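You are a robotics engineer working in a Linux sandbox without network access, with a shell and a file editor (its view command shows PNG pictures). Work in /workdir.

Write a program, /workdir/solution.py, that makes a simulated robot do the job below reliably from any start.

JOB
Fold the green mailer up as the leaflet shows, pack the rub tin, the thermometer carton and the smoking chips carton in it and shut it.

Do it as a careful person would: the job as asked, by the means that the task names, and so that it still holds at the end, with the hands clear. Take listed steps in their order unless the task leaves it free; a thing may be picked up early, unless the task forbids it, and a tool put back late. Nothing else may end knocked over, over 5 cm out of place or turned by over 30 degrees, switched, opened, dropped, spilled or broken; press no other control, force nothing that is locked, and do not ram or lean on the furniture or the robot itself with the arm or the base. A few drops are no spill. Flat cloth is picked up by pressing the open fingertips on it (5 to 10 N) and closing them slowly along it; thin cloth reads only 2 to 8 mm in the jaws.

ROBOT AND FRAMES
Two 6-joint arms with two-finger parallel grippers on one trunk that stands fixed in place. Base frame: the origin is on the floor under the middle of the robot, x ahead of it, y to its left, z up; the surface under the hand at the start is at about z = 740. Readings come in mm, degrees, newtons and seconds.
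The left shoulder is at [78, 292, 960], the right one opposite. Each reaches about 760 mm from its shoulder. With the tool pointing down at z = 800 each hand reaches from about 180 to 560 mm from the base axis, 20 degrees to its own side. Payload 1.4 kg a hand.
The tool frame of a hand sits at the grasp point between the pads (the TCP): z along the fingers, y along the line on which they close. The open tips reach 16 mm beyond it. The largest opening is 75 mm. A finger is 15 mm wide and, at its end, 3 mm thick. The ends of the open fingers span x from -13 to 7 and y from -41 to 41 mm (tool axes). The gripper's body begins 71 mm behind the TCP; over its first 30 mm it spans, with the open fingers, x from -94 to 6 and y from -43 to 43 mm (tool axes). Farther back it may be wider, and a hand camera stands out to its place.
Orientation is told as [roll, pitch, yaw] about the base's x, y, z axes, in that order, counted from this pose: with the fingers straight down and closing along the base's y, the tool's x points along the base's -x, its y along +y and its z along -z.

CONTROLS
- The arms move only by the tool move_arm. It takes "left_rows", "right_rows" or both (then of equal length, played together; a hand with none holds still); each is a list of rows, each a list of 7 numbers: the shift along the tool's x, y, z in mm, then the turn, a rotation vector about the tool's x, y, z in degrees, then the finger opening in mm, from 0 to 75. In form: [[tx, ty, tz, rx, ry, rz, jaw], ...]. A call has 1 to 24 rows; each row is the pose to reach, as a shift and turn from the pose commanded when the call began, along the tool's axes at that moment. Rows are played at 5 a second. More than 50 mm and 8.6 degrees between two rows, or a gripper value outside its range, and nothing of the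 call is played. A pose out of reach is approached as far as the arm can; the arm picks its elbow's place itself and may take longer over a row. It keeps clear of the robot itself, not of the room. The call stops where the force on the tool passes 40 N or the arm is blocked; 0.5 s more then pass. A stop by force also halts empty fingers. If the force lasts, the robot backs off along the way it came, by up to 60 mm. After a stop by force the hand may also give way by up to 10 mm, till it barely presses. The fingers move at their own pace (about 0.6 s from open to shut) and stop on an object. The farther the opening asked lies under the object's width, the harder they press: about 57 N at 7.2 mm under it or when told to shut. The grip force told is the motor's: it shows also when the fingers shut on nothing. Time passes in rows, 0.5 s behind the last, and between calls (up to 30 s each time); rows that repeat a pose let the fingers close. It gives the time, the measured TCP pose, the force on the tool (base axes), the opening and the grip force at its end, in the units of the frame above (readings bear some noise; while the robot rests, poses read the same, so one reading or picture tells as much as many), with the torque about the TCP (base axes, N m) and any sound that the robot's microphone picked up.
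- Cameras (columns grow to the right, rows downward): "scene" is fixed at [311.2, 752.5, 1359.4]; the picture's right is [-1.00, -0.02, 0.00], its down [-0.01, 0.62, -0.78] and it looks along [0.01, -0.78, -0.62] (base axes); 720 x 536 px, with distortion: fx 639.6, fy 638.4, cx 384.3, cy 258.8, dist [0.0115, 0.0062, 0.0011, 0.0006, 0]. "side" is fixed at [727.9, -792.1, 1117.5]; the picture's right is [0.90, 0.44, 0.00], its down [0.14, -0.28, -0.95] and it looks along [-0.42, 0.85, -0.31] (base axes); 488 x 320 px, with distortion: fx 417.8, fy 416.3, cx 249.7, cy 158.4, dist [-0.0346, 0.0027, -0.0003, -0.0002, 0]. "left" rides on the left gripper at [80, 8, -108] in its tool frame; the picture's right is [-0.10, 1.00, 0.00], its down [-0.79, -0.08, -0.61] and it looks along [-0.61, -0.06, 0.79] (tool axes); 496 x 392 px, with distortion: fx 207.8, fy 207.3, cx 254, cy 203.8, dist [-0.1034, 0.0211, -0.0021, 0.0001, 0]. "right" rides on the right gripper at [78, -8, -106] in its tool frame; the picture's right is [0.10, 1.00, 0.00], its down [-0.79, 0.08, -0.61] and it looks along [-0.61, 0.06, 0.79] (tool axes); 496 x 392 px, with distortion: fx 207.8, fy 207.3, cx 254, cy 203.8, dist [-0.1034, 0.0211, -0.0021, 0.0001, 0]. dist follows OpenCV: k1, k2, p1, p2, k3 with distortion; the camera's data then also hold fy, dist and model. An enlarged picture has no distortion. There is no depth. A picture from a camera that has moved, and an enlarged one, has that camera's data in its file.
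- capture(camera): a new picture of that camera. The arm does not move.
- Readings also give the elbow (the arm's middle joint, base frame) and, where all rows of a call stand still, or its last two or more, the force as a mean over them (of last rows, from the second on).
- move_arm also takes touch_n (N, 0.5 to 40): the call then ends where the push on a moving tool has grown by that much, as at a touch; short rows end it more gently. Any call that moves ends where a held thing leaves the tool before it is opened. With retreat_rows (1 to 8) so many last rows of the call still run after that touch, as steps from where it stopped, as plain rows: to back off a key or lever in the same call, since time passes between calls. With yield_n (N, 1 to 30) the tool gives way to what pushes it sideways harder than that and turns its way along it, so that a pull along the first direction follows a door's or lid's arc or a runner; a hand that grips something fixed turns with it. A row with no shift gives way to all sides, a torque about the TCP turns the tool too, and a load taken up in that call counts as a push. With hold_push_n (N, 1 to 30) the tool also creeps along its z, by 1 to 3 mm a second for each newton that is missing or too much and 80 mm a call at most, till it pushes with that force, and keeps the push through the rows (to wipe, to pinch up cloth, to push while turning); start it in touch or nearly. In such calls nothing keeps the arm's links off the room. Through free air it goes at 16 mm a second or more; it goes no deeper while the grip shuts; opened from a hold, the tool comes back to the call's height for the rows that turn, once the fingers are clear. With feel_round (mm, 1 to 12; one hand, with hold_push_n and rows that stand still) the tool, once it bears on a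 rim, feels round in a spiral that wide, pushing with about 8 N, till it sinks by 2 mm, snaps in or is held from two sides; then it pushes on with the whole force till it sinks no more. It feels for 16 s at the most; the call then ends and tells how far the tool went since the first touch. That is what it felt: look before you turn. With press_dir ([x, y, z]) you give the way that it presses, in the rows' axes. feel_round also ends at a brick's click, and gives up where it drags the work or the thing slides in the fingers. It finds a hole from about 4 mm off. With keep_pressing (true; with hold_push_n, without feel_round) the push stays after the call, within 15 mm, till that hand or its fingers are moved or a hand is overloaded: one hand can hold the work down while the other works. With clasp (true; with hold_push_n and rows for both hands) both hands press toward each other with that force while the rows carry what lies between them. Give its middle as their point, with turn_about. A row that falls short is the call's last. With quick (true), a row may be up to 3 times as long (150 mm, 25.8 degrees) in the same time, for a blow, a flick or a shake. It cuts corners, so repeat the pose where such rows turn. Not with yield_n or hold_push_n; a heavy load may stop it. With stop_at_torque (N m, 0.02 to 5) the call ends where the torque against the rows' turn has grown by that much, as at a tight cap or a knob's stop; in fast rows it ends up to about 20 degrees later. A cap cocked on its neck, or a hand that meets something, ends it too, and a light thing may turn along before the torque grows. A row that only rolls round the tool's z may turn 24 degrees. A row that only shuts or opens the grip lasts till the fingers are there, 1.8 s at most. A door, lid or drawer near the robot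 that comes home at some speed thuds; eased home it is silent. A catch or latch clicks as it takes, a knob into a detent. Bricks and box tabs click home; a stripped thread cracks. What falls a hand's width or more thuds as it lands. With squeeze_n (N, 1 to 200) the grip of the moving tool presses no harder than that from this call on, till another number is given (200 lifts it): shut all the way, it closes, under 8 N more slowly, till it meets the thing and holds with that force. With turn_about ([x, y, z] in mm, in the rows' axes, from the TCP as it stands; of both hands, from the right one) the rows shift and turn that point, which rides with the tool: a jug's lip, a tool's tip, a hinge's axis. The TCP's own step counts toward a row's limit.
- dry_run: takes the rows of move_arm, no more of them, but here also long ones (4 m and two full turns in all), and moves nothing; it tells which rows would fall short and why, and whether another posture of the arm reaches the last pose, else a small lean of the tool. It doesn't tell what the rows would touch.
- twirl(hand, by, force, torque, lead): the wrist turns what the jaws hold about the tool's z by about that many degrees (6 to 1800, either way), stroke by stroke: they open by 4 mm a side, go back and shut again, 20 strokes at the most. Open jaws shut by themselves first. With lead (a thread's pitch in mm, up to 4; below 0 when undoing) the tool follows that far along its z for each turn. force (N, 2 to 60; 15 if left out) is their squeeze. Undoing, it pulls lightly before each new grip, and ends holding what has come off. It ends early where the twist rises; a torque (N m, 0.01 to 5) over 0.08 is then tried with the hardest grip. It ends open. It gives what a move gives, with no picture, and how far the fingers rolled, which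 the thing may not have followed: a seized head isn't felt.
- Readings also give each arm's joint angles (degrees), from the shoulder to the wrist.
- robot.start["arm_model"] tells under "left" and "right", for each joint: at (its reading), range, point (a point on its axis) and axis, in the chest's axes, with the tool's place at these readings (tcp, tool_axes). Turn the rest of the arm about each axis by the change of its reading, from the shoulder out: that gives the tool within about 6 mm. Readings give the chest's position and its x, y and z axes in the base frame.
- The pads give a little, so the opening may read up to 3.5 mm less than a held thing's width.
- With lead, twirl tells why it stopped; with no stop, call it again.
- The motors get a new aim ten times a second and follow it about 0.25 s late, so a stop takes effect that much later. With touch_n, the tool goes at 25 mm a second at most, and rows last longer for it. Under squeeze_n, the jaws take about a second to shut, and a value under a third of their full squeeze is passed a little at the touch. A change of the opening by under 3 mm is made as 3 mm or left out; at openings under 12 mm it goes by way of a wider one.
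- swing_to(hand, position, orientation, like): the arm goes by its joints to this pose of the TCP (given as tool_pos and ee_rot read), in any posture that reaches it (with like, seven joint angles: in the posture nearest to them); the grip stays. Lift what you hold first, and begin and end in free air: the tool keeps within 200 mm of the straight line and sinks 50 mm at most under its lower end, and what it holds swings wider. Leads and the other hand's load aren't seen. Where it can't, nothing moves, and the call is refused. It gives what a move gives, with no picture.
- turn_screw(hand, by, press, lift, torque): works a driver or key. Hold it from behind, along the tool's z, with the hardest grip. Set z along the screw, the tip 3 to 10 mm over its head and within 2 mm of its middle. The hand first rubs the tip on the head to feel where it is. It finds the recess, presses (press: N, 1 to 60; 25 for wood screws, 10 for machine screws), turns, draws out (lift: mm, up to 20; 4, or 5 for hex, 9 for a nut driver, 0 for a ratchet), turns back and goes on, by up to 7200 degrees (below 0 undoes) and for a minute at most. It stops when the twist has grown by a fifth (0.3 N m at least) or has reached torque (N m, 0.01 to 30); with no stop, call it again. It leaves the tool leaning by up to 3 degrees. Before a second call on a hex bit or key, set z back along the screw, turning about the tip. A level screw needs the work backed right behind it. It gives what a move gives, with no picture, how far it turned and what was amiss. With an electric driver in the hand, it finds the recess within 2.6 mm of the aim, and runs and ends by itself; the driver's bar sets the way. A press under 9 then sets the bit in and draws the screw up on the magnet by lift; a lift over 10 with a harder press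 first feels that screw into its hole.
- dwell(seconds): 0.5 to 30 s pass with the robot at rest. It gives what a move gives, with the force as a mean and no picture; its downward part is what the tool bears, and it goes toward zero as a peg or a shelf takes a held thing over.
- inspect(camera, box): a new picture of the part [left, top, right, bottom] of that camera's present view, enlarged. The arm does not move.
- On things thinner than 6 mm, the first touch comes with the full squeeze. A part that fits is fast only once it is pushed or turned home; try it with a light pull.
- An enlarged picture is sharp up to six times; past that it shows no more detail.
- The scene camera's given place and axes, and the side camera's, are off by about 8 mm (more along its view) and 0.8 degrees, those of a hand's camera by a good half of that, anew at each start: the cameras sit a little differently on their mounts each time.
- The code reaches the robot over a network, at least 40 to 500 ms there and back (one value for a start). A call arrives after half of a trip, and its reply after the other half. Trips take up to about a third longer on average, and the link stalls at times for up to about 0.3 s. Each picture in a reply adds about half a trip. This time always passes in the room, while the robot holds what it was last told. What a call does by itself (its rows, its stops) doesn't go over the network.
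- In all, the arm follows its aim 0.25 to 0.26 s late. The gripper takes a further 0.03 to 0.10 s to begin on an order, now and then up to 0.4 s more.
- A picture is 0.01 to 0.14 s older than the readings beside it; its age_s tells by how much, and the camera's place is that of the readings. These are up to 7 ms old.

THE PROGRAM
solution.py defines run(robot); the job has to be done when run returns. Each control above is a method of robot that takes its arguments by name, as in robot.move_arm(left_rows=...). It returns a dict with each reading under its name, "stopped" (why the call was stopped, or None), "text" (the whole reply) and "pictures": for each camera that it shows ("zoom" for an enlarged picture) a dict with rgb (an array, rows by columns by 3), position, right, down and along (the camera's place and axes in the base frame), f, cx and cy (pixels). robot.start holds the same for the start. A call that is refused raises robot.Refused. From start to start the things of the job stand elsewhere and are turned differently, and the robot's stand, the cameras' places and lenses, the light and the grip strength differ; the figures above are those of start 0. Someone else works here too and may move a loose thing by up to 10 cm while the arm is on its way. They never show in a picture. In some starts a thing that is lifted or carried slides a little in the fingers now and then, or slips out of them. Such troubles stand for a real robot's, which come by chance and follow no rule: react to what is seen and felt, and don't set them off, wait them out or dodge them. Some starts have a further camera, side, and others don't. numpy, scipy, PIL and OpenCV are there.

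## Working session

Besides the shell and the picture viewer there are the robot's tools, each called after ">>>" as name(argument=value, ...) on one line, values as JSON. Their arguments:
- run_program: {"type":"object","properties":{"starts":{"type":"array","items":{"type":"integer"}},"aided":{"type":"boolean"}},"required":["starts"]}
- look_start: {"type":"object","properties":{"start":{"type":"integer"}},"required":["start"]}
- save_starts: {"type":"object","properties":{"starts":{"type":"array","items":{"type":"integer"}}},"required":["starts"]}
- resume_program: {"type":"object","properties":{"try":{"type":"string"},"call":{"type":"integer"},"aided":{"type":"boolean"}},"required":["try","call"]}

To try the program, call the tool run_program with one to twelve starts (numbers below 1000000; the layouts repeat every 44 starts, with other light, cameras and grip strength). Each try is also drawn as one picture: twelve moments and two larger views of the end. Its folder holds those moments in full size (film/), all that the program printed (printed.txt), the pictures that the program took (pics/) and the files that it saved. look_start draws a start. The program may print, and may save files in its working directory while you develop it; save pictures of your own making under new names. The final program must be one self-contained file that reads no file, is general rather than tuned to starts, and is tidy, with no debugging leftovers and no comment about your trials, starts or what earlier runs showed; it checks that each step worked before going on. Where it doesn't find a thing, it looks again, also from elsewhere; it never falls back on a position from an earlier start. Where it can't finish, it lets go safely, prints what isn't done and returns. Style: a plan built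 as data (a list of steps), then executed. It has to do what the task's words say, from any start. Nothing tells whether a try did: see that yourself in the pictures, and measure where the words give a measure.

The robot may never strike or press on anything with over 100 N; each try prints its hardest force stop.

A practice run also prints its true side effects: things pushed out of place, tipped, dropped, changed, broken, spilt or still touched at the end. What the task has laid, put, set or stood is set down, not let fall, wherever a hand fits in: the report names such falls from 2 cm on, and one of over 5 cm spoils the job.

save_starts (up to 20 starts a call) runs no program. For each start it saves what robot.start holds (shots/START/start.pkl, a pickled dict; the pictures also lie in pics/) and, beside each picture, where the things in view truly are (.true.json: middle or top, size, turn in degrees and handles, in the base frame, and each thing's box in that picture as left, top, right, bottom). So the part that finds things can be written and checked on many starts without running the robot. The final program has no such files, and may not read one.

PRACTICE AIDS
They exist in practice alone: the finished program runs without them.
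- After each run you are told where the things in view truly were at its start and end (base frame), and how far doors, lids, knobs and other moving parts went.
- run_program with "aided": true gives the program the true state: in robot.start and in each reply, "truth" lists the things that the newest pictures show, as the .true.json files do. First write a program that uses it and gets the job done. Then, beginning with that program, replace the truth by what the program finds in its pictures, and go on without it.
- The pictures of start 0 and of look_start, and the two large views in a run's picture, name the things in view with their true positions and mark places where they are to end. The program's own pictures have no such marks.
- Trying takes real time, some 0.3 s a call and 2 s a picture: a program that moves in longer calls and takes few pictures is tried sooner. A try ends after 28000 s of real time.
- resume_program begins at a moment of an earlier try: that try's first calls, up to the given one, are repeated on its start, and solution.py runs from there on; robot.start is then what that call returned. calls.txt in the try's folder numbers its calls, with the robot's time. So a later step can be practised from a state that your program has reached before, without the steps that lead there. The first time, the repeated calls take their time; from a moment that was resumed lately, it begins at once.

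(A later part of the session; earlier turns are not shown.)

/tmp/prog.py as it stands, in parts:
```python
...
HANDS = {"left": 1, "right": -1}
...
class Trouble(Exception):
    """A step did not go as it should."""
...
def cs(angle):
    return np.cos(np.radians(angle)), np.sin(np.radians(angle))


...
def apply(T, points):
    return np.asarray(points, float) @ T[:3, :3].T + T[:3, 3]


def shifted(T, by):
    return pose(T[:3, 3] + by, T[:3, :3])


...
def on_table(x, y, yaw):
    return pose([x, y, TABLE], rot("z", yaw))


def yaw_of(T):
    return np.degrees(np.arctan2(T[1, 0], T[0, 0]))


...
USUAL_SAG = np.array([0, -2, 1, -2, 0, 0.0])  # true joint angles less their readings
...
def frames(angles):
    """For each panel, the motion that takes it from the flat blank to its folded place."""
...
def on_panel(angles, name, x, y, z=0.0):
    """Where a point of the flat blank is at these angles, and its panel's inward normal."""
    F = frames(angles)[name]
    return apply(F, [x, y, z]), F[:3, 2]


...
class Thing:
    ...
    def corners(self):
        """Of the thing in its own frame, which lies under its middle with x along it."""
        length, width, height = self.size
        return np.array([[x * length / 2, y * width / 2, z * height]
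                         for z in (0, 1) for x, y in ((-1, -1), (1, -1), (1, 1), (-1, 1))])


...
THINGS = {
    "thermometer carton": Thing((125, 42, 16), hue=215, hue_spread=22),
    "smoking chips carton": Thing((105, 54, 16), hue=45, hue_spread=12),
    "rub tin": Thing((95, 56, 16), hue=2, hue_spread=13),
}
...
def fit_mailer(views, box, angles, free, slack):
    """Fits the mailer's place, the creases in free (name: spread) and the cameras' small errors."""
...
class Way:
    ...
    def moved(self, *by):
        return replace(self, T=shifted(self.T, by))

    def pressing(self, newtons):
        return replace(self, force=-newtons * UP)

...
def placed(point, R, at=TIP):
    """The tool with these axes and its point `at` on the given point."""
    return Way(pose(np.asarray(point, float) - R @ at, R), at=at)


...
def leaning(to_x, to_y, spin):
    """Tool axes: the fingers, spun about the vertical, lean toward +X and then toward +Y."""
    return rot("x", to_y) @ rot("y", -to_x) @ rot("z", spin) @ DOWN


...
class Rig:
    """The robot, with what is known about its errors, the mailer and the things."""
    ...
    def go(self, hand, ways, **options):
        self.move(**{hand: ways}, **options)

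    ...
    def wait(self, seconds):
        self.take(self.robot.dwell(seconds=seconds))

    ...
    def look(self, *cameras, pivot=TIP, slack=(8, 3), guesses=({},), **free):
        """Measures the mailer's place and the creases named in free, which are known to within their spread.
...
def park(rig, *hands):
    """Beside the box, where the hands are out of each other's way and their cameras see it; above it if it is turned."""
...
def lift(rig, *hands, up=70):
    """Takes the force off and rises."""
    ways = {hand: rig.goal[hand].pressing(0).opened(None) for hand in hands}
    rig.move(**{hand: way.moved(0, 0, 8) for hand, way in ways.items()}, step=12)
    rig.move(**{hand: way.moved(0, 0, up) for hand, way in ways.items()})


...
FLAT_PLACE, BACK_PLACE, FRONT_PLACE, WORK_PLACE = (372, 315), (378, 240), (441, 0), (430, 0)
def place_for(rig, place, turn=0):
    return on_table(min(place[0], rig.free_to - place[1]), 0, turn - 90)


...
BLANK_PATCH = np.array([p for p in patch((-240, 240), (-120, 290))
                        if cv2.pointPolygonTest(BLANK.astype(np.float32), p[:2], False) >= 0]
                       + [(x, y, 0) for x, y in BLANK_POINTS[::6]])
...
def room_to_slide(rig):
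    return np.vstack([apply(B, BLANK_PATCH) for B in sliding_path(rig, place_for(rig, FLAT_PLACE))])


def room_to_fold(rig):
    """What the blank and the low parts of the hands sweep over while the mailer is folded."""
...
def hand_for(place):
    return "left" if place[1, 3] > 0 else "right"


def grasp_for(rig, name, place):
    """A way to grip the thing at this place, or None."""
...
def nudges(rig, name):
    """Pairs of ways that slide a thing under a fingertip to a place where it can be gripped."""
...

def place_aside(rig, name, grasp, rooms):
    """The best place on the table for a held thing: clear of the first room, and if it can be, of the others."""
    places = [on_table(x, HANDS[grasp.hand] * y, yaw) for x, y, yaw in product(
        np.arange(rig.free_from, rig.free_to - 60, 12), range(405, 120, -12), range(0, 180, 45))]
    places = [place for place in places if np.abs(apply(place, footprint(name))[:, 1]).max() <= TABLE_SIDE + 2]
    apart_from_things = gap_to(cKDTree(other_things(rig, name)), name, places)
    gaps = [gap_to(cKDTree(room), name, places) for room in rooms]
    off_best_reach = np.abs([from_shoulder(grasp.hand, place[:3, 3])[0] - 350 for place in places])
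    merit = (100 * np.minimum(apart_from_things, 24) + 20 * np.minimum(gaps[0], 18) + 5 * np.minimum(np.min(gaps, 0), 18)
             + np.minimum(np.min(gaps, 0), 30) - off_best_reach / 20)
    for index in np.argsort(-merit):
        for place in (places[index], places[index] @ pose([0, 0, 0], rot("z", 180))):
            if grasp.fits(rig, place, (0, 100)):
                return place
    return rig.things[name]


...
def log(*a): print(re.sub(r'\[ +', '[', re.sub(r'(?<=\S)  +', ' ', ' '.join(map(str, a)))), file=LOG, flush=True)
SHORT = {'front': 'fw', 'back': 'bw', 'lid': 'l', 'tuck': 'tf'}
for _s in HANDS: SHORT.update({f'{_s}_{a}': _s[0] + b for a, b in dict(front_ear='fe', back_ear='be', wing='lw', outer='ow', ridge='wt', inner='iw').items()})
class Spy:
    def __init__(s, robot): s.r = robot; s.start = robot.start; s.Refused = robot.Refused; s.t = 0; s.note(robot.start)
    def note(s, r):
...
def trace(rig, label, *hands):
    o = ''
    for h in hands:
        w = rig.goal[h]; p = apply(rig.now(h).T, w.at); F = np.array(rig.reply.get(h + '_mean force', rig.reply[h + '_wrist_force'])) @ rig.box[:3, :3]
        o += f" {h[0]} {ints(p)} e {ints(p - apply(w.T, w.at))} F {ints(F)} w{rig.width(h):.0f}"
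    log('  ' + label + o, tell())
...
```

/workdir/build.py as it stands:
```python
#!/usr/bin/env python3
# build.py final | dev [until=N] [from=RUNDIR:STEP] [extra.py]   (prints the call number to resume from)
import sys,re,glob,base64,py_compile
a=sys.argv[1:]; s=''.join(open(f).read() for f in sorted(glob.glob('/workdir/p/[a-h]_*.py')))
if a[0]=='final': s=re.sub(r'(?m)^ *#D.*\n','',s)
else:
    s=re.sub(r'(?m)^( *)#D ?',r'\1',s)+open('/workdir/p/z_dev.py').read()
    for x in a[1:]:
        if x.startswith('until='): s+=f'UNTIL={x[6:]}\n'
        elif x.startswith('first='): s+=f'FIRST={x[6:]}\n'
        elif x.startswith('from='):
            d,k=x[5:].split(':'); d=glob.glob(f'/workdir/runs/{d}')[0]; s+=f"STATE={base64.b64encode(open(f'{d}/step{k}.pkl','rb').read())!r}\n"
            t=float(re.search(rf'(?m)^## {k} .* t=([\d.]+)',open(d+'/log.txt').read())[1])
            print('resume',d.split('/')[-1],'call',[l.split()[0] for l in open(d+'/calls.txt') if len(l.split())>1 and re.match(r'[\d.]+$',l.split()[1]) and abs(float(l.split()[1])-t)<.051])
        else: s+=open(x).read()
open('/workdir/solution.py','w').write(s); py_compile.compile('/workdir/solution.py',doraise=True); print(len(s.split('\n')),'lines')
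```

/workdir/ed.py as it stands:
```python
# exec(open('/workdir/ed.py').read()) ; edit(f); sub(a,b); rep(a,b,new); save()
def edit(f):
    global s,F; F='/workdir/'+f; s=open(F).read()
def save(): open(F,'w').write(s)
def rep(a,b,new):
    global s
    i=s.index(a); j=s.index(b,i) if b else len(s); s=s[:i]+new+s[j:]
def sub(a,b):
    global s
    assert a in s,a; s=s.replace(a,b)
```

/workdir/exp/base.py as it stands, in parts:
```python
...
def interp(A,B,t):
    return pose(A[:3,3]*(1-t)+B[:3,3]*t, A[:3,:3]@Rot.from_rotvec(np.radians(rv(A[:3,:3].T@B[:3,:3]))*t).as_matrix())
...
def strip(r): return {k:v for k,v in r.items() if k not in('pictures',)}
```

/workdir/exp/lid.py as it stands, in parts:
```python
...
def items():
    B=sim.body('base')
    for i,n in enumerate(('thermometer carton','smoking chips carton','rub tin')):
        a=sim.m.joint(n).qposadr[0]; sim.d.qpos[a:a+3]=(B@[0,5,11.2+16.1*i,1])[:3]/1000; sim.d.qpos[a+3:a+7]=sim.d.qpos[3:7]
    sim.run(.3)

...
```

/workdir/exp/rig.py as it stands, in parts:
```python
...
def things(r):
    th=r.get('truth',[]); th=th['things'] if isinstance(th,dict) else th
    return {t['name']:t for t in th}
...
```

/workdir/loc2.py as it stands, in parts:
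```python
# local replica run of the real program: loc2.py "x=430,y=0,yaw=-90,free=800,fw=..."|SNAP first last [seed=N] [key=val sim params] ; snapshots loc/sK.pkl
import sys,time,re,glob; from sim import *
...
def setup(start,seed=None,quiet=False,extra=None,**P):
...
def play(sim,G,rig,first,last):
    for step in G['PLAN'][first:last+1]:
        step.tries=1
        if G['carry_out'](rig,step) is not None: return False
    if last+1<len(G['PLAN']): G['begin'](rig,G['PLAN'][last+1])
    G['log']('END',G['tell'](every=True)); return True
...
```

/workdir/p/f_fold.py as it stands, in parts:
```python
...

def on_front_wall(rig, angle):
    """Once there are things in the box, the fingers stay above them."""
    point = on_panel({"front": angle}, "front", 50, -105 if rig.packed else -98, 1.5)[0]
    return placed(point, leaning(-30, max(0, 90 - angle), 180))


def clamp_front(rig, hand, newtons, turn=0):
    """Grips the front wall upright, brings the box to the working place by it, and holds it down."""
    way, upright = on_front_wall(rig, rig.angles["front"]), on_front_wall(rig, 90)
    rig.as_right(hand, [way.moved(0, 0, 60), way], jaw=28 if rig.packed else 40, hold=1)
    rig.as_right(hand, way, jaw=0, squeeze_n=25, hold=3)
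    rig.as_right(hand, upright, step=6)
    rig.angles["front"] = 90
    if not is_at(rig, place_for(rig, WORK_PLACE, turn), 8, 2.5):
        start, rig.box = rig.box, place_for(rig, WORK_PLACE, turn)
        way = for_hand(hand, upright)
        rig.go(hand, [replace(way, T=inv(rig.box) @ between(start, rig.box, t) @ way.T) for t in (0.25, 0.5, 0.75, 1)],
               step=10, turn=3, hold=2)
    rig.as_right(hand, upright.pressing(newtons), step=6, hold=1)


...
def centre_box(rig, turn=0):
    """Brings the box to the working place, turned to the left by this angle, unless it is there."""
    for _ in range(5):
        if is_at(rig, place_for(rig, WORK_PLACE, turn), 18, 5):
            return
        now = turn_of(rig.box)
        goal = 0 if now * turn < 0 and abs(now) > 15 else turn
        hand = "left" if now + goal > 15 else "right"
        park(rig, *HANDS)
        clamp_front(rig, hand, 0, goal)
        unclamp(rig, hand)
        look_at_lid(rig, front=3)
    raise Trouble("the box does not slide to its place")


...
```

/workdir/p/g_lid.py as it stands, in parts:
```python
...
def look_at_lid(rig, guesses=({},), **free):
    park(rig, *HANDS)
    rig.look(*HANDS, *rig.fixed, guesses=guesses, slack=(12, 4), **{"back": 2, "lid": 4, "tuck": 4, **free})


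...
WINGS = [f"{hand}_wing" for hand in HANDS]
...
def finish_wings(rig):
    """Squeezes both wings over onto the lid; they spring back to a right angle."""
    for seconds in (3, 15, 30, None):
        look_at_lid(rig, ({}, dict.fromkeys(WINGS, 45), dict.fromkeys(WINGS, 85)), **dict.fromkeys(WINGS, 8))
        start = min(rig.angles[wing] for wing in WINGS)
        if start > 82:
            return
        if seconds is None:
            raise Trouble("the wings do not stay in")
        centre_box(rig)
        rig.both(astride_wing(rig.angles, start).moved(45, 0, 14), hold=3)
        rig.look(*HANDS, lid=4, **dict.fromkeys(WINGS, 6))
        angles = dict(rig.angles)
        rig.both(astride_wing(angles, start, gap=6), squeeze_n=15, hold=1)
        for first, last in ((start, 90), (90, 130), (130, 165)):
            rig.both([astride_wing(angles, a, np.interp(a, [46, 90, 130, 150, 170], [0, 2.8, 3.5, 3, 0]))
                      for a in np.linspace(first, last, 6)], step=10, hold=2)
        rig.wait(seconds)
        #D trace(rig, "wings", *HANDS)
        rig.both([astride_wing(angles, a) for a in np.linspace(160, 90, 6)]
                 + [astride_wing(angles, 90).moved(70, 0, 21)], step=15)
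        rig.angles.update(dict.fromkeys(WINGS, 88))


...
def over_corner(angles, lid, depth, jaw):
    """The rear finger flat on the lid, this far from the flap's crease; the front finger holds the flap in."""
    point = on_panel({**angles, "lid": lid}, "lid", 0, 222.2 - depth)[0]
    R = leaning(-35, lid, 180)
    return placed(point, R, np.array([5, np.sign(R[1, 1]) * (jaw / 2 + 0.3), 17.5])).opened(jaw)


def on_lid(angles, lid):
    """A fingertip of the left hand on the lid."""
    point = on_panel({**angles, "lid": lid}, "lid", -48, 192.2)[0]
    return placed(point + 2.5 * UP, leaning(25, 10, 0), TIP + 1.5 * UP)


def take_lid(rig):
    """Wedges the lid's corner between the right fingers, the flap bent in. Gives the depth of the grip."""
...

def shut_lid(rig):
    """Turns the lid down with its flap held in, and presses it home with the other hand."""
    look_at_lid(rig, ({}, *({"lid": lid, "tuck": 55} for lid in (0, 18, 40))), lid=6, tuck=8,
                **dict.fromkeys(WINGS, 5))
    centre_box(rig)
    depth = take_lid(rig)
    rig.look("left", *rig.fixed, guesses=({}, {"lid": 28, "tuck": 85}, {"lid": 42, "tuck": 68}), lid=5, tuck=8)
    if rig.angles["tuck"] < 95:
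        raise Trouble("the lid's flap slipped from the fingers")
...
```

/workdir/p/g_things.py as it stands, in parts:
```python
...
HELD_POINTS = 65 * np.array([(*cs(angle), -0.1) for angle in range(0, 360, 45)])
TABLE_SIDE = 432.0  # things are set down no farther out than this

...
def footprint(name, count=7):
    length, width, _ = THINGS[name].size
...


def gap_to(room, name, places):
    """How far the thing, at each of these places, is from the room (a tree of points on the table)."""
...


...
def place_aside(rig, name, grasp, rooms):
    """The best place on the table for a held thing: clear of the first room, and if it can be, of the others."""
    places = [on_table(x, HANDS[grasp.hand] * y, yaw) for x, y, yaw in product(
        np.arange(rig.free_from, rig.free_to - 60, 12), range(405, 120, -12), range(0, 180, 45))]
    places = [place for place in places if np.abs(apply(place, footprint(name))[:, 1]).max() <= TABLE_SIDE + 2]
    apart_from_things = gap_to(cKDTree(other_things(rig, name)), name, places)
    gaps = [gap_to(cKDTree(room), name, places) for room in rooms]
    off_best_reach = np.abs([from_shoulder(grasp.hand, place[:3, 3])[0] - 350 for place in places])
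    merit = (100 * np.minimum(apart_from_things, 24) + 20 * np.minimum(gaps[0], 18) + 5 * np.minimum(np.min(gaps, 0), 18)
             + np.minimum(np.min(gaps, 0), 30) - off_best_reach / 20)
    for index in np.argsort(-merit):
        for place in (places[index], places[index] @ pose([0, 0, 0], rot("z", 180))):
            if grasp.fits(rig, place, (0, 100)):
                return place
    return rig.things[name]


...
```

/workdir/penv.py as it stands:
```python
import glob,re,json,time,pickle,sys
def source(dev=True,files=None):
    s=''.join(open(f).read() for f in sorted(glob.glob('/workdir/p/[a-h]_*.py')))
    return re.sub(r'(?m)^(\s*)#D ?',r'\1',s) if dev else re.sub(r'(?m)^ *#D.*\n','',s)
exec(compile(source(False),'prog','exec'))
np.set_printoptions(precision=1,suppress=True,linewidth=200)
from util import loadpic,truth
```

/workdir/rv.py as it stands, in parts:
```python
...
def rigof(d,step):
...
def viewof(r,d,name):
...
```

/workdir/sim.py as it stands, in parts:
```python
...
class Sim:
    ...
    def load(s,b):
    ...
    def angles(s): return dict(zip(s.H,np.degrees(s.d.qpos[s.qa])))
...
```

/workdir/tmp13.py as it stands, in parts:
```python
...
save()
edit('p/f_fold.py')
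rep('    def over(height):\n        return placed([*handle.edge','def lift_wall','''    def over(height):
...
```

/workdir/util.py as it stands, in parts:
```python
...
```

```bash
cd /workdir && cat runs/063_start20/log.txt | cut -c1-170; tail -3 runs/063_start20/printed.txt
```

```text
## 18 pack the thermometer carton t=882.9 {x=431 y=3 yaw=-89 rlw=-6 llw=-6 rwt=79 lwt=79 rfe=90 row=90 riw=100 lfe=90 low=90 liw=100 rbe=90 the=340,-394,748,-120,0 smo=33
  look lrss 1163/10 e 4,-3,-1 d 1,0,0 -1,0,1 0,0,0 -1,0,-1 bw=88 l=5!1 tf=-3 {}
  look lrss 1764/57 e 4,-5,-1 d 0,0,2 0,1,2 0,-2,1 0,1,0 bw=89 l=3 tf=-2 fw=91 {x=427 yaw=-127 fw=90 bw=90}
  near the 1.4 2,-6,0 {}
  gripped r 376,173,6 e 0,2,0 F 0,0,0 w41 {}
  held 1,1,0 10 {the=337,-393,784,-120,1}
  detour 320,-260 320,-260 0 1
  look lr 462/50 e 5,-4,-1 d 0,1,2 0,-1,1 bw=88 l=4!1 {the=323,-91,840,-127,6}
  held 1,0,1 10 {the=417,10,834,-127,6}
  down r 7,6,12 e 3,-1,1 F 4,-2,4 w41 {the=433,0,753,-127,6}
  near the 2.9 3,-3,0 {the=433,-1,751,-127,0}
## 19 pack the smoking chips carton t=949.5 {}
  look lrss 1671/66 e 5,-5,-1 d -1,0,2 0,0,0 1,-2,1 0,1,0 bw=88 l=4 tf=-2 {}
  look lrss 1158/12 e 4,-4,0 d 1,0,0 0,0,1 -1,0,0 -1,0,-1 bw=88 l=5!0 tf=-3 fw=92 {y=5 yaw=-90 lbe=90 the=433,6,751,-90,0}
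  look lrss 1628/40 e 4,-3,-1 d 1,-1,2 -1,0,1 0,0,-1 0,3,0 bw=88 l=4!0 tf=-2 fw=90 {x=425 y=3 yaw=-52 the=430,9,751,-53,0}
  near smo 1.4 10,-1,-1 {}
  gripped l -378,172,6 e 0,1,3 F 0,0,0 w53 {}
  held 1,2,-1 10 {smo=330,411,786,63,0}
  detour 320,260 320,260 0 1
  look lr 546/85 e 6,-4,-1 d 0,0,0 0,0,1 bw=87 l=5!0 {smo=320,93,839,-52,7}
  held 2,0,-1 10 {smo=415,-3,835,-52,7}
  down l -7,1,31 e -1,-2,5 F -3,-1,4 w53 {smo=424,5,769,-52,7}
  near smo 2.7 7,-7,-2 {smo=425,6,767,-52,0}
## 20 pack the rub tin t=1043.3 {}
  look lrss 1580/40 e 4,-3,-1 d 1,-1,1 -1,0,1 0,1,-1 0,2,0 bw=88 l=2!-1 tf=-3 {}
  near rub 1.7 5,1,-1 {}
  drag 10/9 0 3 l -266,87,22 e 1,-1,4 F 0,0,0 w0 {rub=329,266,748,-161,0}
  near rub 2.0 6,-3,-1 {}
  near rub 2.1 9,-2,-1 {}
  gripped l -269,79,6 e 0,0,1 F 0,0,0 w56 {}
  held 2,3,0 10 {rub=326,267,786,-161,1}
  detour 320,260 320,260 0 1
  look lr 536/89 e 6,-4,-1 d 1,1,0 -1,-1,1 bw=87 l=3!-1 {rub=319,95,839,128,6}
  held 2,2,-1 10 {rub=414,-1,832,128,6}
  down l -7,-2,47 e -1,-3,5 F 2,0,6 w56 {smo=424,5,768,-52,6 rub=423,3,784,128,6}
  near rub 1.9 8,-8,-2 {smo=425,6,767,-52,0 rub=424,4,783,127,0}
## 21 turn the box back t=1113.2 {}
  look lrss 1535/51 e 4,-3,-1 d 1,0,1 -1,-1,1 0,1,0 0,2,0 bw=88 l=2!-1 tf=-3 {}
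  look lrss 1191/6 e 4,-3,-1 d 0,0,0 0,0,1 0,0,0 -1,1,-1 bw=87 l=4!-1 tf=-3 fw=89 {yaw=-88 the=434,4,751,-89,0 smo=428,4,767,-88,0 rub=426,3,783,92,0}
## 22 bend the lid's flap t=1138.6 {}
  look lrss 1182/4 e 4,-4,-1 d 1,0,0 0,0,0 0,0,0 -1,1,-1 bw=87 l=4!-1 tf=-4 {}
  bent l -49,34,170 e -1,7,0 F -1,2,13 w2 {x=427 tilt=5 l=2 tf=96 rub=431,4,787,91,5}
  look lrss 1124/13 e 3,-4,0 d 1,0,0 0,0,0 -1,1,-1 -2,0,-2 bw=87 l=3!-1 tf=52 {x=429 y=-1 tilt=0 l=-1 tf=54 rub=429,1,783,92,0}
## 23 start the lid's wings t=1188.8 {}
  look lrss 1132/11 e 3,-4,0 d 1,0,0 0,0,0 0,0,-1 -2,0,-1 bw=87 l=3!-1 tf=52 llw=-4 rlw=-4 {}
  bent l -81,14,124 e 0,-2,-2 F -1,2,0 w2 r 82,15,124 e 1,-1,-2 F 0,-1,0 w2 {x=432 rlw=91 llw=89}
  look lrss 1022/12 e 4,-3,-1 d 1,1,0 0,-1,0 -1,0,0 -1,0,-2 bw=88 l=3!-0 tf=52 llw=44 rlw=46 {rlw=46 llw=44}
## 24 fold the lid's wings t=1219.7 {}
  look lrss 1061/15 e 4,-3,0 d 1,0,0 0,0,0 -1,0,-1 -1,0,-2 bw=87 l=4!-0 tf=52 llw=43 rlw=47 {}
  tilted right 2 161,27,131
  look lr 689/3 e 3,-4,-1 d -1,2,-1 1,-2,-4 l=4!-0 llw=46 rlw=48 {}
  wings l -42,38,115 e -1,-2,-2 F -2,0,1 w13 r 43,37,114 e 2,-3,-3 F 1,-1,0 w13 {y=-3 rlw=167 llw=165}
  look lrss 1107/6 e 3,-4,-1 d 1,1,0 0,-1,-1 -1,-1,-1 -2,0,-2 bw=87 l=4!-1 tf=52 llw=85!94 rlw=89!96 {rlw=96 llw=94 smo=432,0,767,-87,0}
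## 25 shut the lid t=1249.8 {}
  look lrss 1101/5 e 4,-4,0 d 1,1,0 0,0,-1 -1,-1,0 -2,0,-2 bw=88 l=5!-1 tf=52 llw=83!94 rlw=90!96 {}
  push r 2,-5,154 e 2,-1,-1 F 2,-5,3 w60 {l=12 tf=109}
  wedge 16 r 3,30,146 e 3,-13,-9 F 1,-4,3 w42 {x=434 l=17 tf=115 smo=435,0,767,-87,0 rub=433,-1,783,93,0}
  look lss 977/4 e 4,-4,0 d 1,0,-1 -1,0,-1 -2,0,0 l=23!17 tf=110!115 {}
  turn 33 r 1,3,130 e 1,-11,-15 F -1,1,4 w40 {l=42}
  turn 55 r 1,-19,108 e 1,-8,-16 F -1,1,3 w40 {l=66 tf=110}
  look lss 903/9 e 3,-5,-1 d 0,0,1 0,-1,0 -1,0,0 l=68 tf=110 {}
  second l -51,-13,100 e -3,-5,-4 F 0,0,4 w1 {l=71 tf=104}
  let go l -51,-11,101 e -3,-3,-4 F 0,0,4 w0 {x=441 y=-1 yaw=-84 rub=439,1,783,96,0}
  pressed l -52,-16,75 e -4,-2,-4 F 0,0,3 w0 {l=92 tf=88}
  look lrss 1361/33 e 5,-4,0 d 1,1,1 0,-1,0 -1,-1,0 -1,1,0 bw=89 l=101!92 tf=78!88 {}
## 26 take the hands away t=1326.9 {}
END 1334.8 {x=441 yaw=-84 rlw=96 llw=94 rwt=80 lwt=80 rfe=90 row=90 riw=100 lfe=90 low=90 liw=100 rbe=90 l=92 tf=88 fw=89 bw=91 lbe=90}
```

```bash
cd /workdir && sed -i 's/if start > 82:/if start > 76:/' p/g_lid.py && cat > tmp24.py <<'E'
exec(open('penv.py').read())
A={**pickle.load(open('loc/aside0.pkl','rb')),**pickle.load(open('loc/aside1.pkl','rb'))}
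rng=np.random.default_rng(0); move=float(sys.argv[1]); res={}
for s in sorted(A):
    rig=Rig.__new__(Rig); rig.__dict__.update(sag={h:USUAL_SAG for h in HANDS},drift={h:np.zeros(3) for h in HANDS},angles={'front':90,'back':90},packed=[],held=None,free_from=A[s]['free_from'],free_to=A[s]['free'])
    rig.things={n:on_table(*v) for n,v in zip(THINGS,A[s]['items'])}
    for n in THINGS:
        if move: rig.things[n]=shifted(rig.things[n],np.r_[cs(rng.uniform(0,360)),0]*rng.uniform(40,move))
        o=''
        for turn in (0,38*HANDS[hand_for(rig.things[n])]):
            rig.box=place_for(rig,WORK_PLACE,turn)
            o+='g' if grasp_for(rig,n,rig.things[n]) else 'n' if next(nudges(rig,n),None) else 'X'
        res[o]=res.get(o,0)+1
        if 'X' in o: print(s,n[:3],rig.things[n][:2,3].round(),round(yaw_of(rig.things[n])),o)
        rig.packed.append(n)
print(res)
E
(python3 tmp24.py 0 > loc/a.txt & python3 tmp24.py 100 > loc/b.txt; wait); cat loc/a.txt loc/b.txt; python3 - <<'E'
import pickle; print(pickle.load(open('/workdir/loc/layouts.pkl','rb'))[23])
E
```

```text
23 rub [510. 183.] -180 Xn
{'nn': 11, 'gg': 120, 'Xn': 1}
23 rub [538. 143.] -180 XX
27 the [ 162. -427.] 19 XX
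39 rub [104. 334.] -116 XX
{'nn': 22, 'gg': 106, 'gn': 1, 'XX': 3}
{'x': 471.0, 'y': -160.0, 'yaw': 88.0, 'free': np.float64(650.5760661612356), 'items': [(344.0, -421.0, 145.0), (377.0, 250.0, -25.0), (510.0, 183.0, -180.0)], 'edge': np.float64(180.57606616123564)}
```

```bash
cd /workdir && cat > tmp25.py <<'E'
from loc2 import *
L=pickle.load(open('/workdir/loc/layouts.pkl','rb'))
s=int(sys.argv[1]); A=dict(L[s]); edge=A.pop('edge')
sim,G,rig=setup(','.join(f'{k}={v}' for k,v in A.items()).replace('np.float64',''),seed=int(sys.argv[2]))
rig.free_from=np.clip(edge+100,270,360)
ps=G['place_aside']
def spy(rig,name,grasp,rooms):
    p=ps(rig,name,grasp,rooms); print('aside',name[:3],rig.things[name][:2,3].round(),'->',p[:2,3],round(G['yaw_of'](p)),[G['gap_to'](G['cKDTree'](r),name,[p]).round() for r in rooms],grasp); return p
G['place_aside']=spy
play(sim,G,rig,3,5)
E
python3 tmp25.py 23 23 | cut -c1-170; grep -l "" runs/*start23/log.txt
```

```text
## 3 clear the blank's way t=1 {x=471 y=-160 yaw=88}
  gripped r -262,122,8 e 0,0,1 F 0,0,0 w42 {}
aside the [ 344. -421.] -> [ 544.6 -369. ] -135 [array([4.]), array([4.])] Grasp(hand='right', tilt=10, turned_round=True, off_centre=0.0)
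  down r -211,-75,9 e 0,2,3 F 0,-2,4 w42 {} <liw|thermometer:4>
  gripped r -212,-76,8 e -1,0,0 F 0,-1,0 w42 {} <liw|thermometer:4>
aside the [ 543. -370.] -> [ 544.6 -369. ] -135 [array([4.]), array([4.])] Grasp(hand='right', tilt=10, turned_round=True, off_centre=0.0)
  down r -212,-74,7 e -2,3,0 F -1,-1,3 w42 {} <liw|thermometer:.8>
  gripped r -213,-75,8 e -1,0,0 F 0,-1,0 w42 {} <liw|thermometer:.8>
aside the [ 543. -370.] -> [ 544.6 -369. ] -135 [array([4.]), array([4.])] Grasp(hand='right', tilt=10, turned_round=True, off_centre=0.0)
  down r -212,-74,7 e -2,2,0 F -1,-1,3 w42 {} <liw|thermometer:.7>
  gripped r -213,-75,8 e -1,0,0 F 0,-1,0 w42 {} <liw|thermometer:.9>
aside the [ 543. -370.] -> [ 544.6 -369. ] -135 [array([4.]), array([4.])] Grasp(hand='right', tilt=10, turned_round=True, off_centre=0.0)
  down r -212,-74,7 e -2,3,0 F -1,-1,3 w42 {} <liw|thermometer:.7>
  gripped r -213,-75,8 e -1,0,0 F 0,-1,0 w42 {} <liw|thermometer:.9>
aside the [ 543. -370.] -> [ 544.6 -369. ] -135 [array([4.]), array([4.])] Grasp(hand='right', tilt=10, turned_round=True, off_centre=0.0)
  down r -212,-74,7 e -2,3,0 F -1,-1,3 w42 {} <liw|thermometer:.7>
  gripped r -213,-75,8 e -1,0,0 F 0,-1,0 w42 {} <liw|thermometer:.9>
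aside the [ 543. -370.] -> [ 544.6 -369. ] -135 [array([4.]), array([4.])] Grasp(hand='right', tilt=10, turned_round=True, off_centre=0.0)
  down r -212,-74,7 e -2,3,0 F -1,-1,3 w42 {} <liw|thermometer:.7>
  TROUBLE there is no room for the things beside the mailer {} <liw|thermometer:.9>
  tilted right 2 -214,-75,187 <liw|thermometer:.3>
runs/047_start23/log.txt
runs/048_start23/log.txt
runs/051_start23/log.txt
runs/052_start23/log.txt
runs/053_start23/log.txt
runs/054_start23/log.txt
runs/055_start23/log.txt
runs/056_start23/log.txt
runs/057_start23/log.txt
runs/058_start23/log.txt
runs/061_start23/log.txt
```

```bash
cd /workdir && awk '/^## 2 /,/^## 6 /' runs/061_start23/log.txt | grep -E "^##|leaflet|down|gripped|things|TROUBLE" | cut -c1-200; cat > tmp26.py <<'E'
exec(open('penv.py').read())
L=pickle.load(open('loc/layouts.pkl','rb'))
ims=[]
for s in eval(sys.argv[1]):
  A=L[s]
  rig=Rig.__new__(Rig); rig.__dict__.update(sag={h:USUAL_SAG for h in HANDS},drift={h:np.zeros(3) for h in HANDS},angles={},packed=[],held=None,free_from=np.clip(A['edge']+100,270,360),free_to=A['free'],box=on_table(A['x'],A['y'],A['yaw']))
  rig.things={n:on_table(*v) for n,v in zip(THINGS,A['items'])}
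  im=np.full((500,760,3),255,np.uint8); px=lambda P:np.int32(np.c_[380-P[:,1]*.62,500-(P[:,0]-50)*.62])
  for P,c in ((room_to_slide(rig),(200,230,200)),(room_to_fold(rig),(230,200,200)),(apply(rig.box,BLANK_PATCH),(0,120,0))):
    for p in px(P): cv2.circle(im,tuple(p),2,c,-1)
  for n in THINGS: cv2.polylines(im,[px(apply(rig.things[n],THINGS[n].corners()[:4]))],True,(0,0,255),2)
  for x in (A['edge'],A['free']): cv2.polylines(im,[px(np.array([[x,600],[x,-600]]))],False,(0,0,0))
  for y in (432,-432): cv2.polylines(im,[px(np.array([[0,y],[900,y]]))],False,(0,0,0))
  ims.append(im)
cv2.imwrite('v/lay.png',np.hstack(ims))
E
python3 tmp26.py "[23]"
```

```text
## 2 find the things t=27.9 {}
  things the 7,3,1 smo -5,9,1 rub 0,8,2 {}
  leaflet 681,687,641,667,694,686 683.7172970634037
## 3 clear the blank's way t=36.9 {}
  things the 7,3,1 smo -5,8,1 rub 0,9,2 {}
  gripped l 413,117,6 e 0,-1,1 F 0,-1,0 w53 {}
  down l 538,130,6 e -2,2,0 F -1,1,2 w53 {smo=365,370,748,-91,0}
  things the 7,4,1 smo -6,8,1 rub 0,8,2 {}
  gripped l 349,-19,4 e 0,0,0 F 0,-1,0 w56 {}
  down l 559,30,4 e -1,4,-2 F 0,1,2 w56 {rub=471,394,748,179,1}
  things the 7,3,1 smo -6,9,1 rub -5,11,1 {}
## 4 bring the blank before the robot t=109.1 {}
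## 5 clear the room for folding t=268.8 {}
  things the 7,4,1 smo -7,8,0 rub -7,10,1 {}
## 6 start the back wall t=273.9 {}
```

View /workdir/v/lay.png

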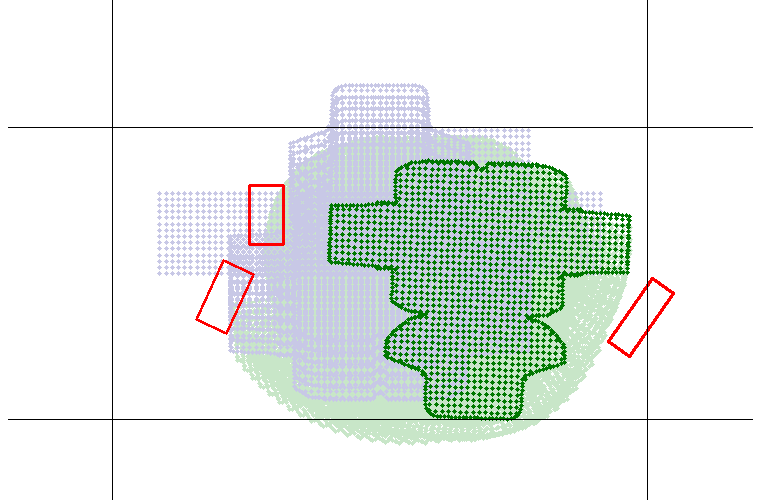

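```bash
cd /workdir && python3 - <<'E'
exec(open('ed.py').read())
edit('p/g_things.py')
sub('''    places = [on_table(x, HANDS[grasp.hand] * y, yaw) for x, y, yaw in product(
        np.arange(rig.free_from, rig.free_to - 60, 12), range(405, 120, -12), range(0, 180, 45))]
    places = [place for place in places if np.abs(apply(place, footprint(name))[:, 1]).max() <= TABLE_SIDE + 2]
''','''    def extent(place):
        return np.abs(apply(place, footprint(name))[:, 1]).max()

    side = max(TABLE_SIDE, extent(rig.things[name]) - 5)
    places = [on_table(x, HANDS[grasp.hand] * y, yaw) for x, y, yaw in product(
        np.arange(rig.free_from, rig.free_to - 60, 12), np.arange(side - 27, 120, -12), range(0, 180, 45))]
    places = [place for place in places if extent(place) <= side + 2]
''')
sub("TABLE_SIDE = 432.0  # things are set down no farther out than this","TABLE_SIDE = 432.0  # things are set down no farther out than this, or than they lay")
save()
E
cat > tmp27.py <<'E'
exec(open('penv.py').read())
L=pickle.load(open('loc/layouts.pkl','rb')); rng=np.random.default_rng(int(sys.argv[1])); move=float(sys.argv[2]); bad=0; n_=0
for s in L:
    A=L[s]; n_+=1
    rig=Rig.__new__(Rig); rig.__dict__.update(sag={h:USUAL_SAG for h in HANDS},drift={h:np.zeros(3) for h in HANDS},angles={},packed=[],held=None,free_from=np.clip(A['edge']+100,270,360),free_to=A['free']+rng.uniform(-10,40),box=on_table(A['x'],A['y'],A['yaw']))
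    rig.things={n:shifted(on_table(*v),np.r_[rng.normal(size=2)*5,0]) for n,v in zip(THINGS,A['items'])}; log=[]
    try:
      for rooms in ((room_to_slide,room_to_fold),(room_to_fold,)):
        rooms=[r(rig) for r in rooms]; needed=cKDTree(rooms[0])
        for _ in range(6):
            gaps={n:gap_to(needed,n,[p])[0] for n,p in rig.things.items()}; way=[n for n in THINGS if gaps[n]<10]
            if not way: break
            n=min(way,key=lambda n:grasp_for(rig,n,rig.things[n]) is None); g=grasp_for(rig,n,rig.things[n])
            if g is None:
                w=next(nudges(rig,n),None)
                if w is None: raise Trouble('no nudge '+n)
                rig.things[n]=w[1]; g=grasp_for(rig,n,rig.things[n]); log.append('n')
            rig.held=1; rig.things[n]=place_aside(rig,n,g,rooms); rig.held=None; gap=gap_to(needed,n,[rig.things[n]])[0]; log.append(f'{n[:3]}{rig.things[n][:2,3].round()}{gap:.0f}')
            if gap<15: log.append('TIGHT')
        else: raise Trouble('no room')
        rig.box=place_for(rig,FLAT_PLACE)
    except Trouble as e: log.append('FAIL '+str(e)); bad+=1
    if any(l.startswith(('FAIL','TIGHT')) for l in log): print(s,round(rig.free_to),*log[-5:])
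print('bad',bad,n_)
E
time (python3 tmp27.py 1 0 > loc/a.txt & python3 tmp27.py 2 0 > loc/b.txt; wait); cat loc/a.txt loc/b.txt
```

```text
bad 0 44
bad 0 44
real	0m25.764s
user	0m50.737s
sys	0m0.135s
```

```bash
cd /workdir && (for k in 3 4 5; do python3 tmp27.py $k 0; done > loc/a.txt &) ; ls runs/062_start20/pics/*.png | tail -16 | xargs -n1 basename | tr '\n' ' '; echo; ls runs/063_start20/pics/*.png | tail -12 | xargs -n1 basename | tr '\n' ' '; tail -8 runs/062_start20/log.txt | cut -c1-150
```

```text
756_scene.png 757_side.png 759_left.png 760_right.png 761_scene.png 762_side.png 769_left.png 770_scene.png 771_side.png 774_left.png 775_scene.png 776_side.png 789_left.png 790_right.png 791_scene.png 792_side.png 
828_scene.png 829_side.png 835_left.png 836_scene.png 837_side.png 840_left.png 841_scene.png 842_side.png 855_left.png 856_right.png 857_scene.png 858_side.png   tilted right 10 0,-39,91
  tilted right 12 0,-55,94
  let go l -50,-11,89 e -2,2,1 F 1,1,5 w0 {x=498 y=11 yaw=-77 tf=55 smo=500,8,767,-76,0 rub=512,3,783,104,0}
  tilted right 12 60,-85,142
  pressed l -51,-14,86 e -3,1,6 F 0,-1,3 w0 {l=83 tf=44}
  look lrss 1141/115 e 4,-4,-1 d 1,0,0 -1,-1,0 -1,0,0 -1,0,-1 bw=89 l=91!53 tf=86!44 {l=53}
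## 25 take the hands away t=1215.1 {}
END 1222.1 {x=497 y=11 yaw=-76 rbe=90 rlw=96 llw=95 l=53 rwt=80 row=90 lbe=90 bw=91 riw=100 tf=44 low=90 liw=100 lwt=79 rfe=90 lfe=90 fw=91}
```

```bash
cd /workdir && cat > tmp28.py <<'E'
from rv import *
def test(d,step,names,box,ang,guesses,slack,**free):
    r=rigof(d,step); V=[viewof(r,d,n) for n in names]
    for g in guesses:
        f=fit_mailer(V,on_table(*box),{**r.angles,**ang,**g},free,slack); print(g,f.matched,f.missed,f.score,{k:round(f.angles[k]) for k in free})
    print()
G=({}, {"lid": 75}, *({"lid": lid, "tuck": 55} for lid in (80, 55, 35)))
test('runs/062_start20',24,['789_left','790_right','791_scene','792_side'],(490,8,-80),dict(lid=90,tuck=90),G,(12,4),back=2,lid=8,tuck=8)
test('runs/063_start20',25,['855_left','856_right','857_scene','858_side'],(437,-4,-88),dict(lid=90,tuck=90),G,(12,4),back=2,lid=8,tuck=8)
G=({}, {"lid": 28, "tuck": 85}, {"lid": 42, "tuck": 68})
test('runs/062_start20',24,['769_left','770_scene','771_side'],(440,0,-90),dict(lid=12,tuck=120),G,(8,3),lid=5,tuck=8)
test('runs/063_start20',25,['835_left','836_scene','837_side'],(436,-4,-89),dict(lid=12,tuck=120),G,(8,3),lid=5,tuck=8)
test('runs/062_start20',24,['769_left','770_scene'],(440,0,-90),dict(lid=12,tuck=120),G,(8,3),lid=5,tuck=8)
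test('runs/063_start20',25,['835_left','836_scene'],(436,-4,-89),dict(lid=12,tuck=120),G,(8,3),lid=5,tuck=8)
E
python3 tmp28.py
```

```text
{} 1146 116 1030 {'back': 89, 'lid': 93, 'tuck': 85}
{'lid': 75} 1071 100 971 {'back': 88, 'lid': 58, 'tuck': 98}
{'lid': 80, 'tuck': 55} 1216 64 1152 {'back': 90, 'lid': 54, 'tuck': 43}
{'lid': 55, 'tuck': 55} 1216 62 1154 {'back': 90, 'lid': 53, 'tuck': 45}
{'lid': 35, 'tuck': 55} 1209 57 1152 {'back': 91, 'lid': 52, 'tuck': 45}
Traceback (most recent call last):
  File "/workdir/tmp28.py", line 9, in <module>
    test('runs/063_start20',25,['855_left','856_right','857_scene','858_side'],(437,-4,-88),dict(lid=90,tuck=90),G,(12,4),back=2,lid=8,tuck=8)
    ~~~~^^^^^^^^^^^^^^^^^^^^^^^^^^^^^^^^^^^^^^^^^^^^^^^^^^^^^^^^^^^^^^^^^^^^^^^^^^^^^^^^^^^^^^^^^^^^^^^^^^^^^^^^^^^^^^^^^^^^^^^^^^^^^^^^^^^^^^
  File "/workdir/tmp28.py", line 3, in test
    r=rigof(d,step); V=[viewof(r,d,n) for n in names]
  File "/workdir/rv.py", line 5, in rigof
    r=R0(); r.__dict__.update(pickle.load(open(f'{d}/step{step}.pkl','rb'))); r.m0=pickle.load(open(f'{d}/step0.pkl','rb'))['mount']; return r
                                                                                               ~~~~^^^^^^^^^^^^^^^^^^^^^^^
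FileNotFoundError: [Errno 2] No such file or directory: 'runs/063_start20/step0.pkl'
```

```bash
cd /workdir && cp runs/062_start20/step0.pkl runs/063_start20/ && python3 tmp28.py | tail -n +7; cat loc/a.txt
```

```text
{} 1301 21 1280 {'back': 89, 'lid': 89, 'tuck': 90}
{'lid': 75} 1357 43 1314 {'back': 89, 'lid': 87, 'tuck': 89}
{'lid': 80, 'tuck': 55} 1355 29 1326 {'back': 89, 'lid': 101, 'tuck': 78}
{'lid': 55, 'tuck': 55} 961 149 812 {'back': 91, 'lid': 56, 'tuck': 55}
{'lid': 35, 'tuck': 55} 1013 76 937 {'back': 89, 'lid': 38, 'tuck': 55}

{} 680 142 538 {'lid': 26, 'tuck': 111}
{'lid': 28, 'tuck': 85} 836 29 807 {'lid': 49, 'tuck': 65}
{'lid': 42, 'tuck': 68} 846 32 814 {'lid': 50, 'tuck': 64}

{} 971 5 966 {'lid': 23, 'tuck': 114}
{'lid': 28, 'tuck': 85} 983 6 977 {'lid': 23, 'tuck': 110}
{'lid': 42, 'tuck': 68} 910 25 885 {'lid': 25, 'tuck': 67}

{} 439 133 306 {'lid': 26, 'tuck': 110}
{'lid': 28, 'tuck': 85} 548 29 519 {'lid': 49, 'tuck': 66}
{'lid': 42, 'tuck': 68} 561 31 530 {'lid': 50, 'tuck': 64}

{} 608 4 604 {'lid': 23, 'tuck': 114}
{'lid': 28, 'tuck': 85} 591 3 588 {'lid': 24, 'tuck': 107}
{'lid': 42, 'tuck': 68} 484 43 441 {'lid': 43, 'tuck': 68}

bad 0 44
```

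```bash
cd /workdir && python3 - <<'E'
exec(open('ed.py').read())
edit('p/f_fold.py')
rep('def on_front_wall(rig, angle):','def clamp_front','''def on_front_wall(rig, angle):
    """The fingers stay above the things in the box, and the wrist beside the lid's flap once that is bent."""
    x, tilt = (40, 52) if rig.angles.get("tuck", 0) > 20 else (50, 30)
    point = on_panel({"front": angle}, "front", x, -105 if rig.packed else -98, 1.5)[0]
    return placed(point, leaning(-tilt, max(0, 90 - angle), 180))


''')
save()
E
cat > tmp29.py <<'E'
from loc2 import *
box=open('/workdir/box.txt').read().strip()
for place,w in (("x=470,y=30,yaw=-78",-4),("x=400,y=-40,yaw=-100",45),("x=490,y=0,yaw=-90",95),("x=430,y=60,yaw=-70",95)):
    st=box.replace("x=430,y=0,yaw=-90",place).replace("rlw=-4,llw=-4",f"rlw={w},llw={w},tf=55")
    sim,G,rig=setup(st); rig.packed=[1]; play(sim,G,rig,21,21)
E
export WATCH='housing|plate|root|stick|cam|wrist|shelf|link4|forearm|mid'; python3 tmp29.py | grep -v "^## 21" | cut -c1-170; cat loc/a.txt
```

```text
    HIT ['face_box:2152', 'centre_box:1420', 'clamp_front:1392'] {'Rmid-|fw': 9.3, 'Rmid+|fw': 9.2}
    HIT ['face_box:2152', 'centre_box:1420', 'clamp_front:1393'] {'Rmid-|fw': 9.3, 'Rmid+|fw': 9.1}
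    HIT ['face_box:2152', 'centre_box:1420', 'clamp_front:1398'] {'Rmid-|fw': 9.8, 'Rmid+|fw': 9.3}
    HIT ['face_box:2152', 'centre_box:1420', 'clamp_front:1400'] {'Rmid-|fw': 9.3, 'Rmid+|fw': 9.0}
    HIT ['face_box:2152', 'centre_box:1421', 'unclamp:1405'] {'Rmid-|fw': 9.2, 'Rmid+|fw': 8.8}
    HIT ['face_box:2152', 'centre_box:1421', 'unclamp:1406'] {'Rmid-|fw': 9.2, 'Rmid+|fw': 8.8}
## 22 bend the lid's flap t=21 {x=429 y=-0 yaw=-90}
END {x=429 yaw=-90 fw=90 bw=90 tf=55 rfe=90 rbe=90 rlw=-4 row=90 rwt=90 riw=90 lfe=90 lbe=90 llw=-4 low=90 lwt=90 liw=90}
    HIT ['face_box:2152', 'centre_box:1420', 'clamp_front:1392'] {'Rmid-|fw': 9.6, 'Rmid+|fw': 9.5}
    HIT ['face_box:2152', 'centre_box:1420', 'clamp_front:1393'] {'Rmid-|fw': 9.4, 'Rmid+|fw': 9.5}
    HIT ['face_box:2152', 'centre_box:1420', 'clamp_front:1398'] {'Rmid-|fw': 9.5, 'Rmid+|fw': 10.6}
    HIT ['face_box:2152', 'centre_box:1420', 'clamp_front:1400'] {'Rmid-|fw': 8.8, 'Rmid+|fw': 9.4}
    HIT ['face_box:2152', 'centre_box:1421', 'unclamp:1405'] {'Rmid-|fw': 8.8, 'Rmid+|fw': 9.2}
    HIT ['face_box:2152', 'centre_box:1421', 'unclamp:1406'] {'Rmid-|fw': 8.7, 'Rmid+|fw': 9.1}
## 22 bend the lid's flap t=21 {x=430 y=-1 yaw=-90}
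END {x=430 yaw=-90 fw=90 bw=90 tf=55 rfe=90 rbe=90 rlw=45 row=90 rwt=90 riw=90 lfe=90 lbe=90 llw=45 low=90 lwt=90 liw=90}
    HIT ['face_box:2152', 'centre_box:1420', 'clamp_front:1391'] {'Rplate|rlw': 4.3}
    HIT ['face_box:2152', 'centre_box:1420', 'clamp_front:1392'] {'Rmid-|fw': 9.7, 'Rmid+|fw': 8.7, 'Rplate|rlw': 0.4}
    HIT ['face_box:2152', 'centre_box:1420', 'clamp_front:1393'] {'Rmid-|fw': 9.6, 'Rmid+|fw': 8.8, 'Rplate|rlw': 0.4}
    HIT ['face_box:2152', 'centre_box:1420', 'clamp_front:1398'] {'Rmid-|fw': 10.6, 'Rmid+|fw': 10.2, 'Rplate|rlw': 0.4}
    HIT ['face_box:2152', 'centre_box:1420', 'clamp_front:1400'] {'Rmid-|fw': 9.3, 'Rmid+|fw': 8.5}
    HIT ['face_box:2152', 'centre_box:1421', 'unclamp:1405'] {'Rmid-|fw': 9.3, 'Rmid+|fw': 8.6}
    HIT ['face_box:2152', 'centre_box:1421', 'unclamp:1406'] {'Rmid-|fw': 9.2, 'Rmid+|fw': 8.6}
## 22 bend the lid's flap t=21 {x=433 rlw=99} <Rplate|rlw:.4>
END {x=433 yaw=-90 fw=90 bw=90 tf=55 rfe=90 rbe=90 rlw=99 row=90 rwt=90 riw=90 lfe=90 lbe=90 llw=95 low=90 lwt=90 liw=90}
    HIT ['face_box:2152', 'centre_box:1420', 'clamp_front:1391'] {'Lroot+|llw': 1.3, 'Lplate|llw': 2.8}
    HIT ['face_box:2152', 'centre_box:1420', 'clamp_front:1392'] {'Lplate|llw': 1.3, 'Lmid-|fw': 11.1, 'Lmid+|fw': 10.9}
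    HIT ['face_box:2152', 'centre_box:1420', 'clamp_front:1393'] {'Lmid-|fw': 9.2, 'Lmid+|fw': 11.1, 'Lplate|llw': 0.2}
    HIT ['face_box:2152', 'centre_box:1420', 'clamp_front:1398'] {'Lmid-|fw': 11.2, 'Lmid+|fw': 11.1, 'Lplate|llw': 0.2}
    HIT ['face_box:2152', 'centre_box:1420', 'clamp_front:1400'] {'Lmid-|fw': 9.9, 'Lmid+|fw': 10.7}
    HIT ['face_box:2152', 'centre_box:1421', 'unclamp:1405'] {'Lmid-|fw': 8.1, 'Lmid+|fw': 10.8}
    HIT ['face_box:2152', 'centre_box:1421', 'unclamp:1406'] {'Lmid-|fw': 7.2, 'Lmid+|fw': 10.2}
## 22 bend the lid's flap t=22 {y=-0 yaw=-90 llw=100} <Lroot+|llw:1 Lplate|llw:.2>
END {x=431 yaw=-90 fw=90 bw=90 tf=55 rfe=90 rbe=90 rlw=95 row=90 rwt=90 riw=90 lfe=90 lbe=90 llw=100 low=90 lwt=90 liw=90}
bad 0 44
bad 0 44
```

```bash
cd /workdir && python3 - <<'E'
exec(open('ed.py').read())
edit('p/f_fold.py'); sub('turn), 18, 5):','turn), 20, 6):'); save()
edit('p/g_lid.py')
rep('def shut_lid(rig):',None,'''def finger_on_lid(rig):
    way = on_lid(rig.angles, min(rig.angles["lid"], 90))
    rig.go("left", [way.moved(0, 0, 45), way.moved(0, 0, 6)], jaw=0, hold=1)
    rig.go("left", on_lid(rig.angles, np.clip(rig.angles["lid"], 61, 90)).pressing(4), step=4, hold=2)
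    #D trace(rig, "second", "left")


def turn_lid_down(rig):
    """The right hand turns the lid till its flap is in the box, and hands it over to a left fingertip."""
    centre_box(rig)
    depth = take_lid(rig)
    rig.look("left", *rig.fixed, guesses=({}, {"lid": 28, "tuck": 85}, {"lid": 42, "tuck": 68}), lid=5, tuck=8)
    if rig.angles["tuck"] < 95:
        raise Trouble("the lid's flap slipped from the fingers")
    for first, last in ((rig.angles["lid"], 33), (33, 55)):
        rig.go("right", [over_corner(rig.angles, a, depth, 41).pressing(np.interp(a, [10, 25], [3, 4]))
                         for a in np.linspace(first, last, 6)], step=8, hold=2)
        #D trace(rig, f"turn {last}", "right")
    rig.angles["lid"] = 60
    rig.look("left", *rig.fixed, slack=(10, 3), lid=6, tuck=8)
    finger_on_lid(rig)
    angles, lid = rig.angles, rig.angles["lid"]
    off = -2 * frames(angles)["lid"][:3, 2]
    rig.go("right", [over_corner(angles, lid, d, jaw).moved(*off) for d, jaw in ((14, 44), (4, 46), (-12, 46))],
           step=8, hold=1)
    #D trace(rig, "let go", "left")
    rig.go("right", over_corner(angles, lid, -12, 50).moved(60, -30, 50))
    park(rig, "right")


def shut_lid(rig):
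    """The lid has no catch: it is held down till its crease has set, and then its flap holds it."""
    ajar = [{}, {"lid": 75, "tuck": 95}, *({"lid": lid, "tuck": 55} for lid in (5, 30, 55, 80))]
    look_at_lid(rig, ajar, lid=6, tuck=8, **dict.fromkeys(WINGS, 5))
    if rig.angles["lid"] < 60:
        turn_lid_down(rig)
    else:
        finger_on_lid(rig)
    for angle, newtons in ((75, 4), (86, 5), (90, 10)):
        rig.go("left", on_lid(rig.angles, angle).pressing(newtons), step=6, hold=1)
    #D trace(rig, "pressed", "left")
    rig.wait(25)
    lift(rig, "left", up=90)
    rig.angles.update(lid=90, tuck=90)
    look_at_lid(rig, ajar, lid=8, tuck=8)
    if rig.angles["lid"] < 85:
        raise Trouble("the lid does not stay shut")


''')
save()
E
cat loc/a.txt; cp -r p exp/p_064; ./build.py dev
```

```text
bad 0 44
bad 0 44
bad 0 44
2308 lines
```

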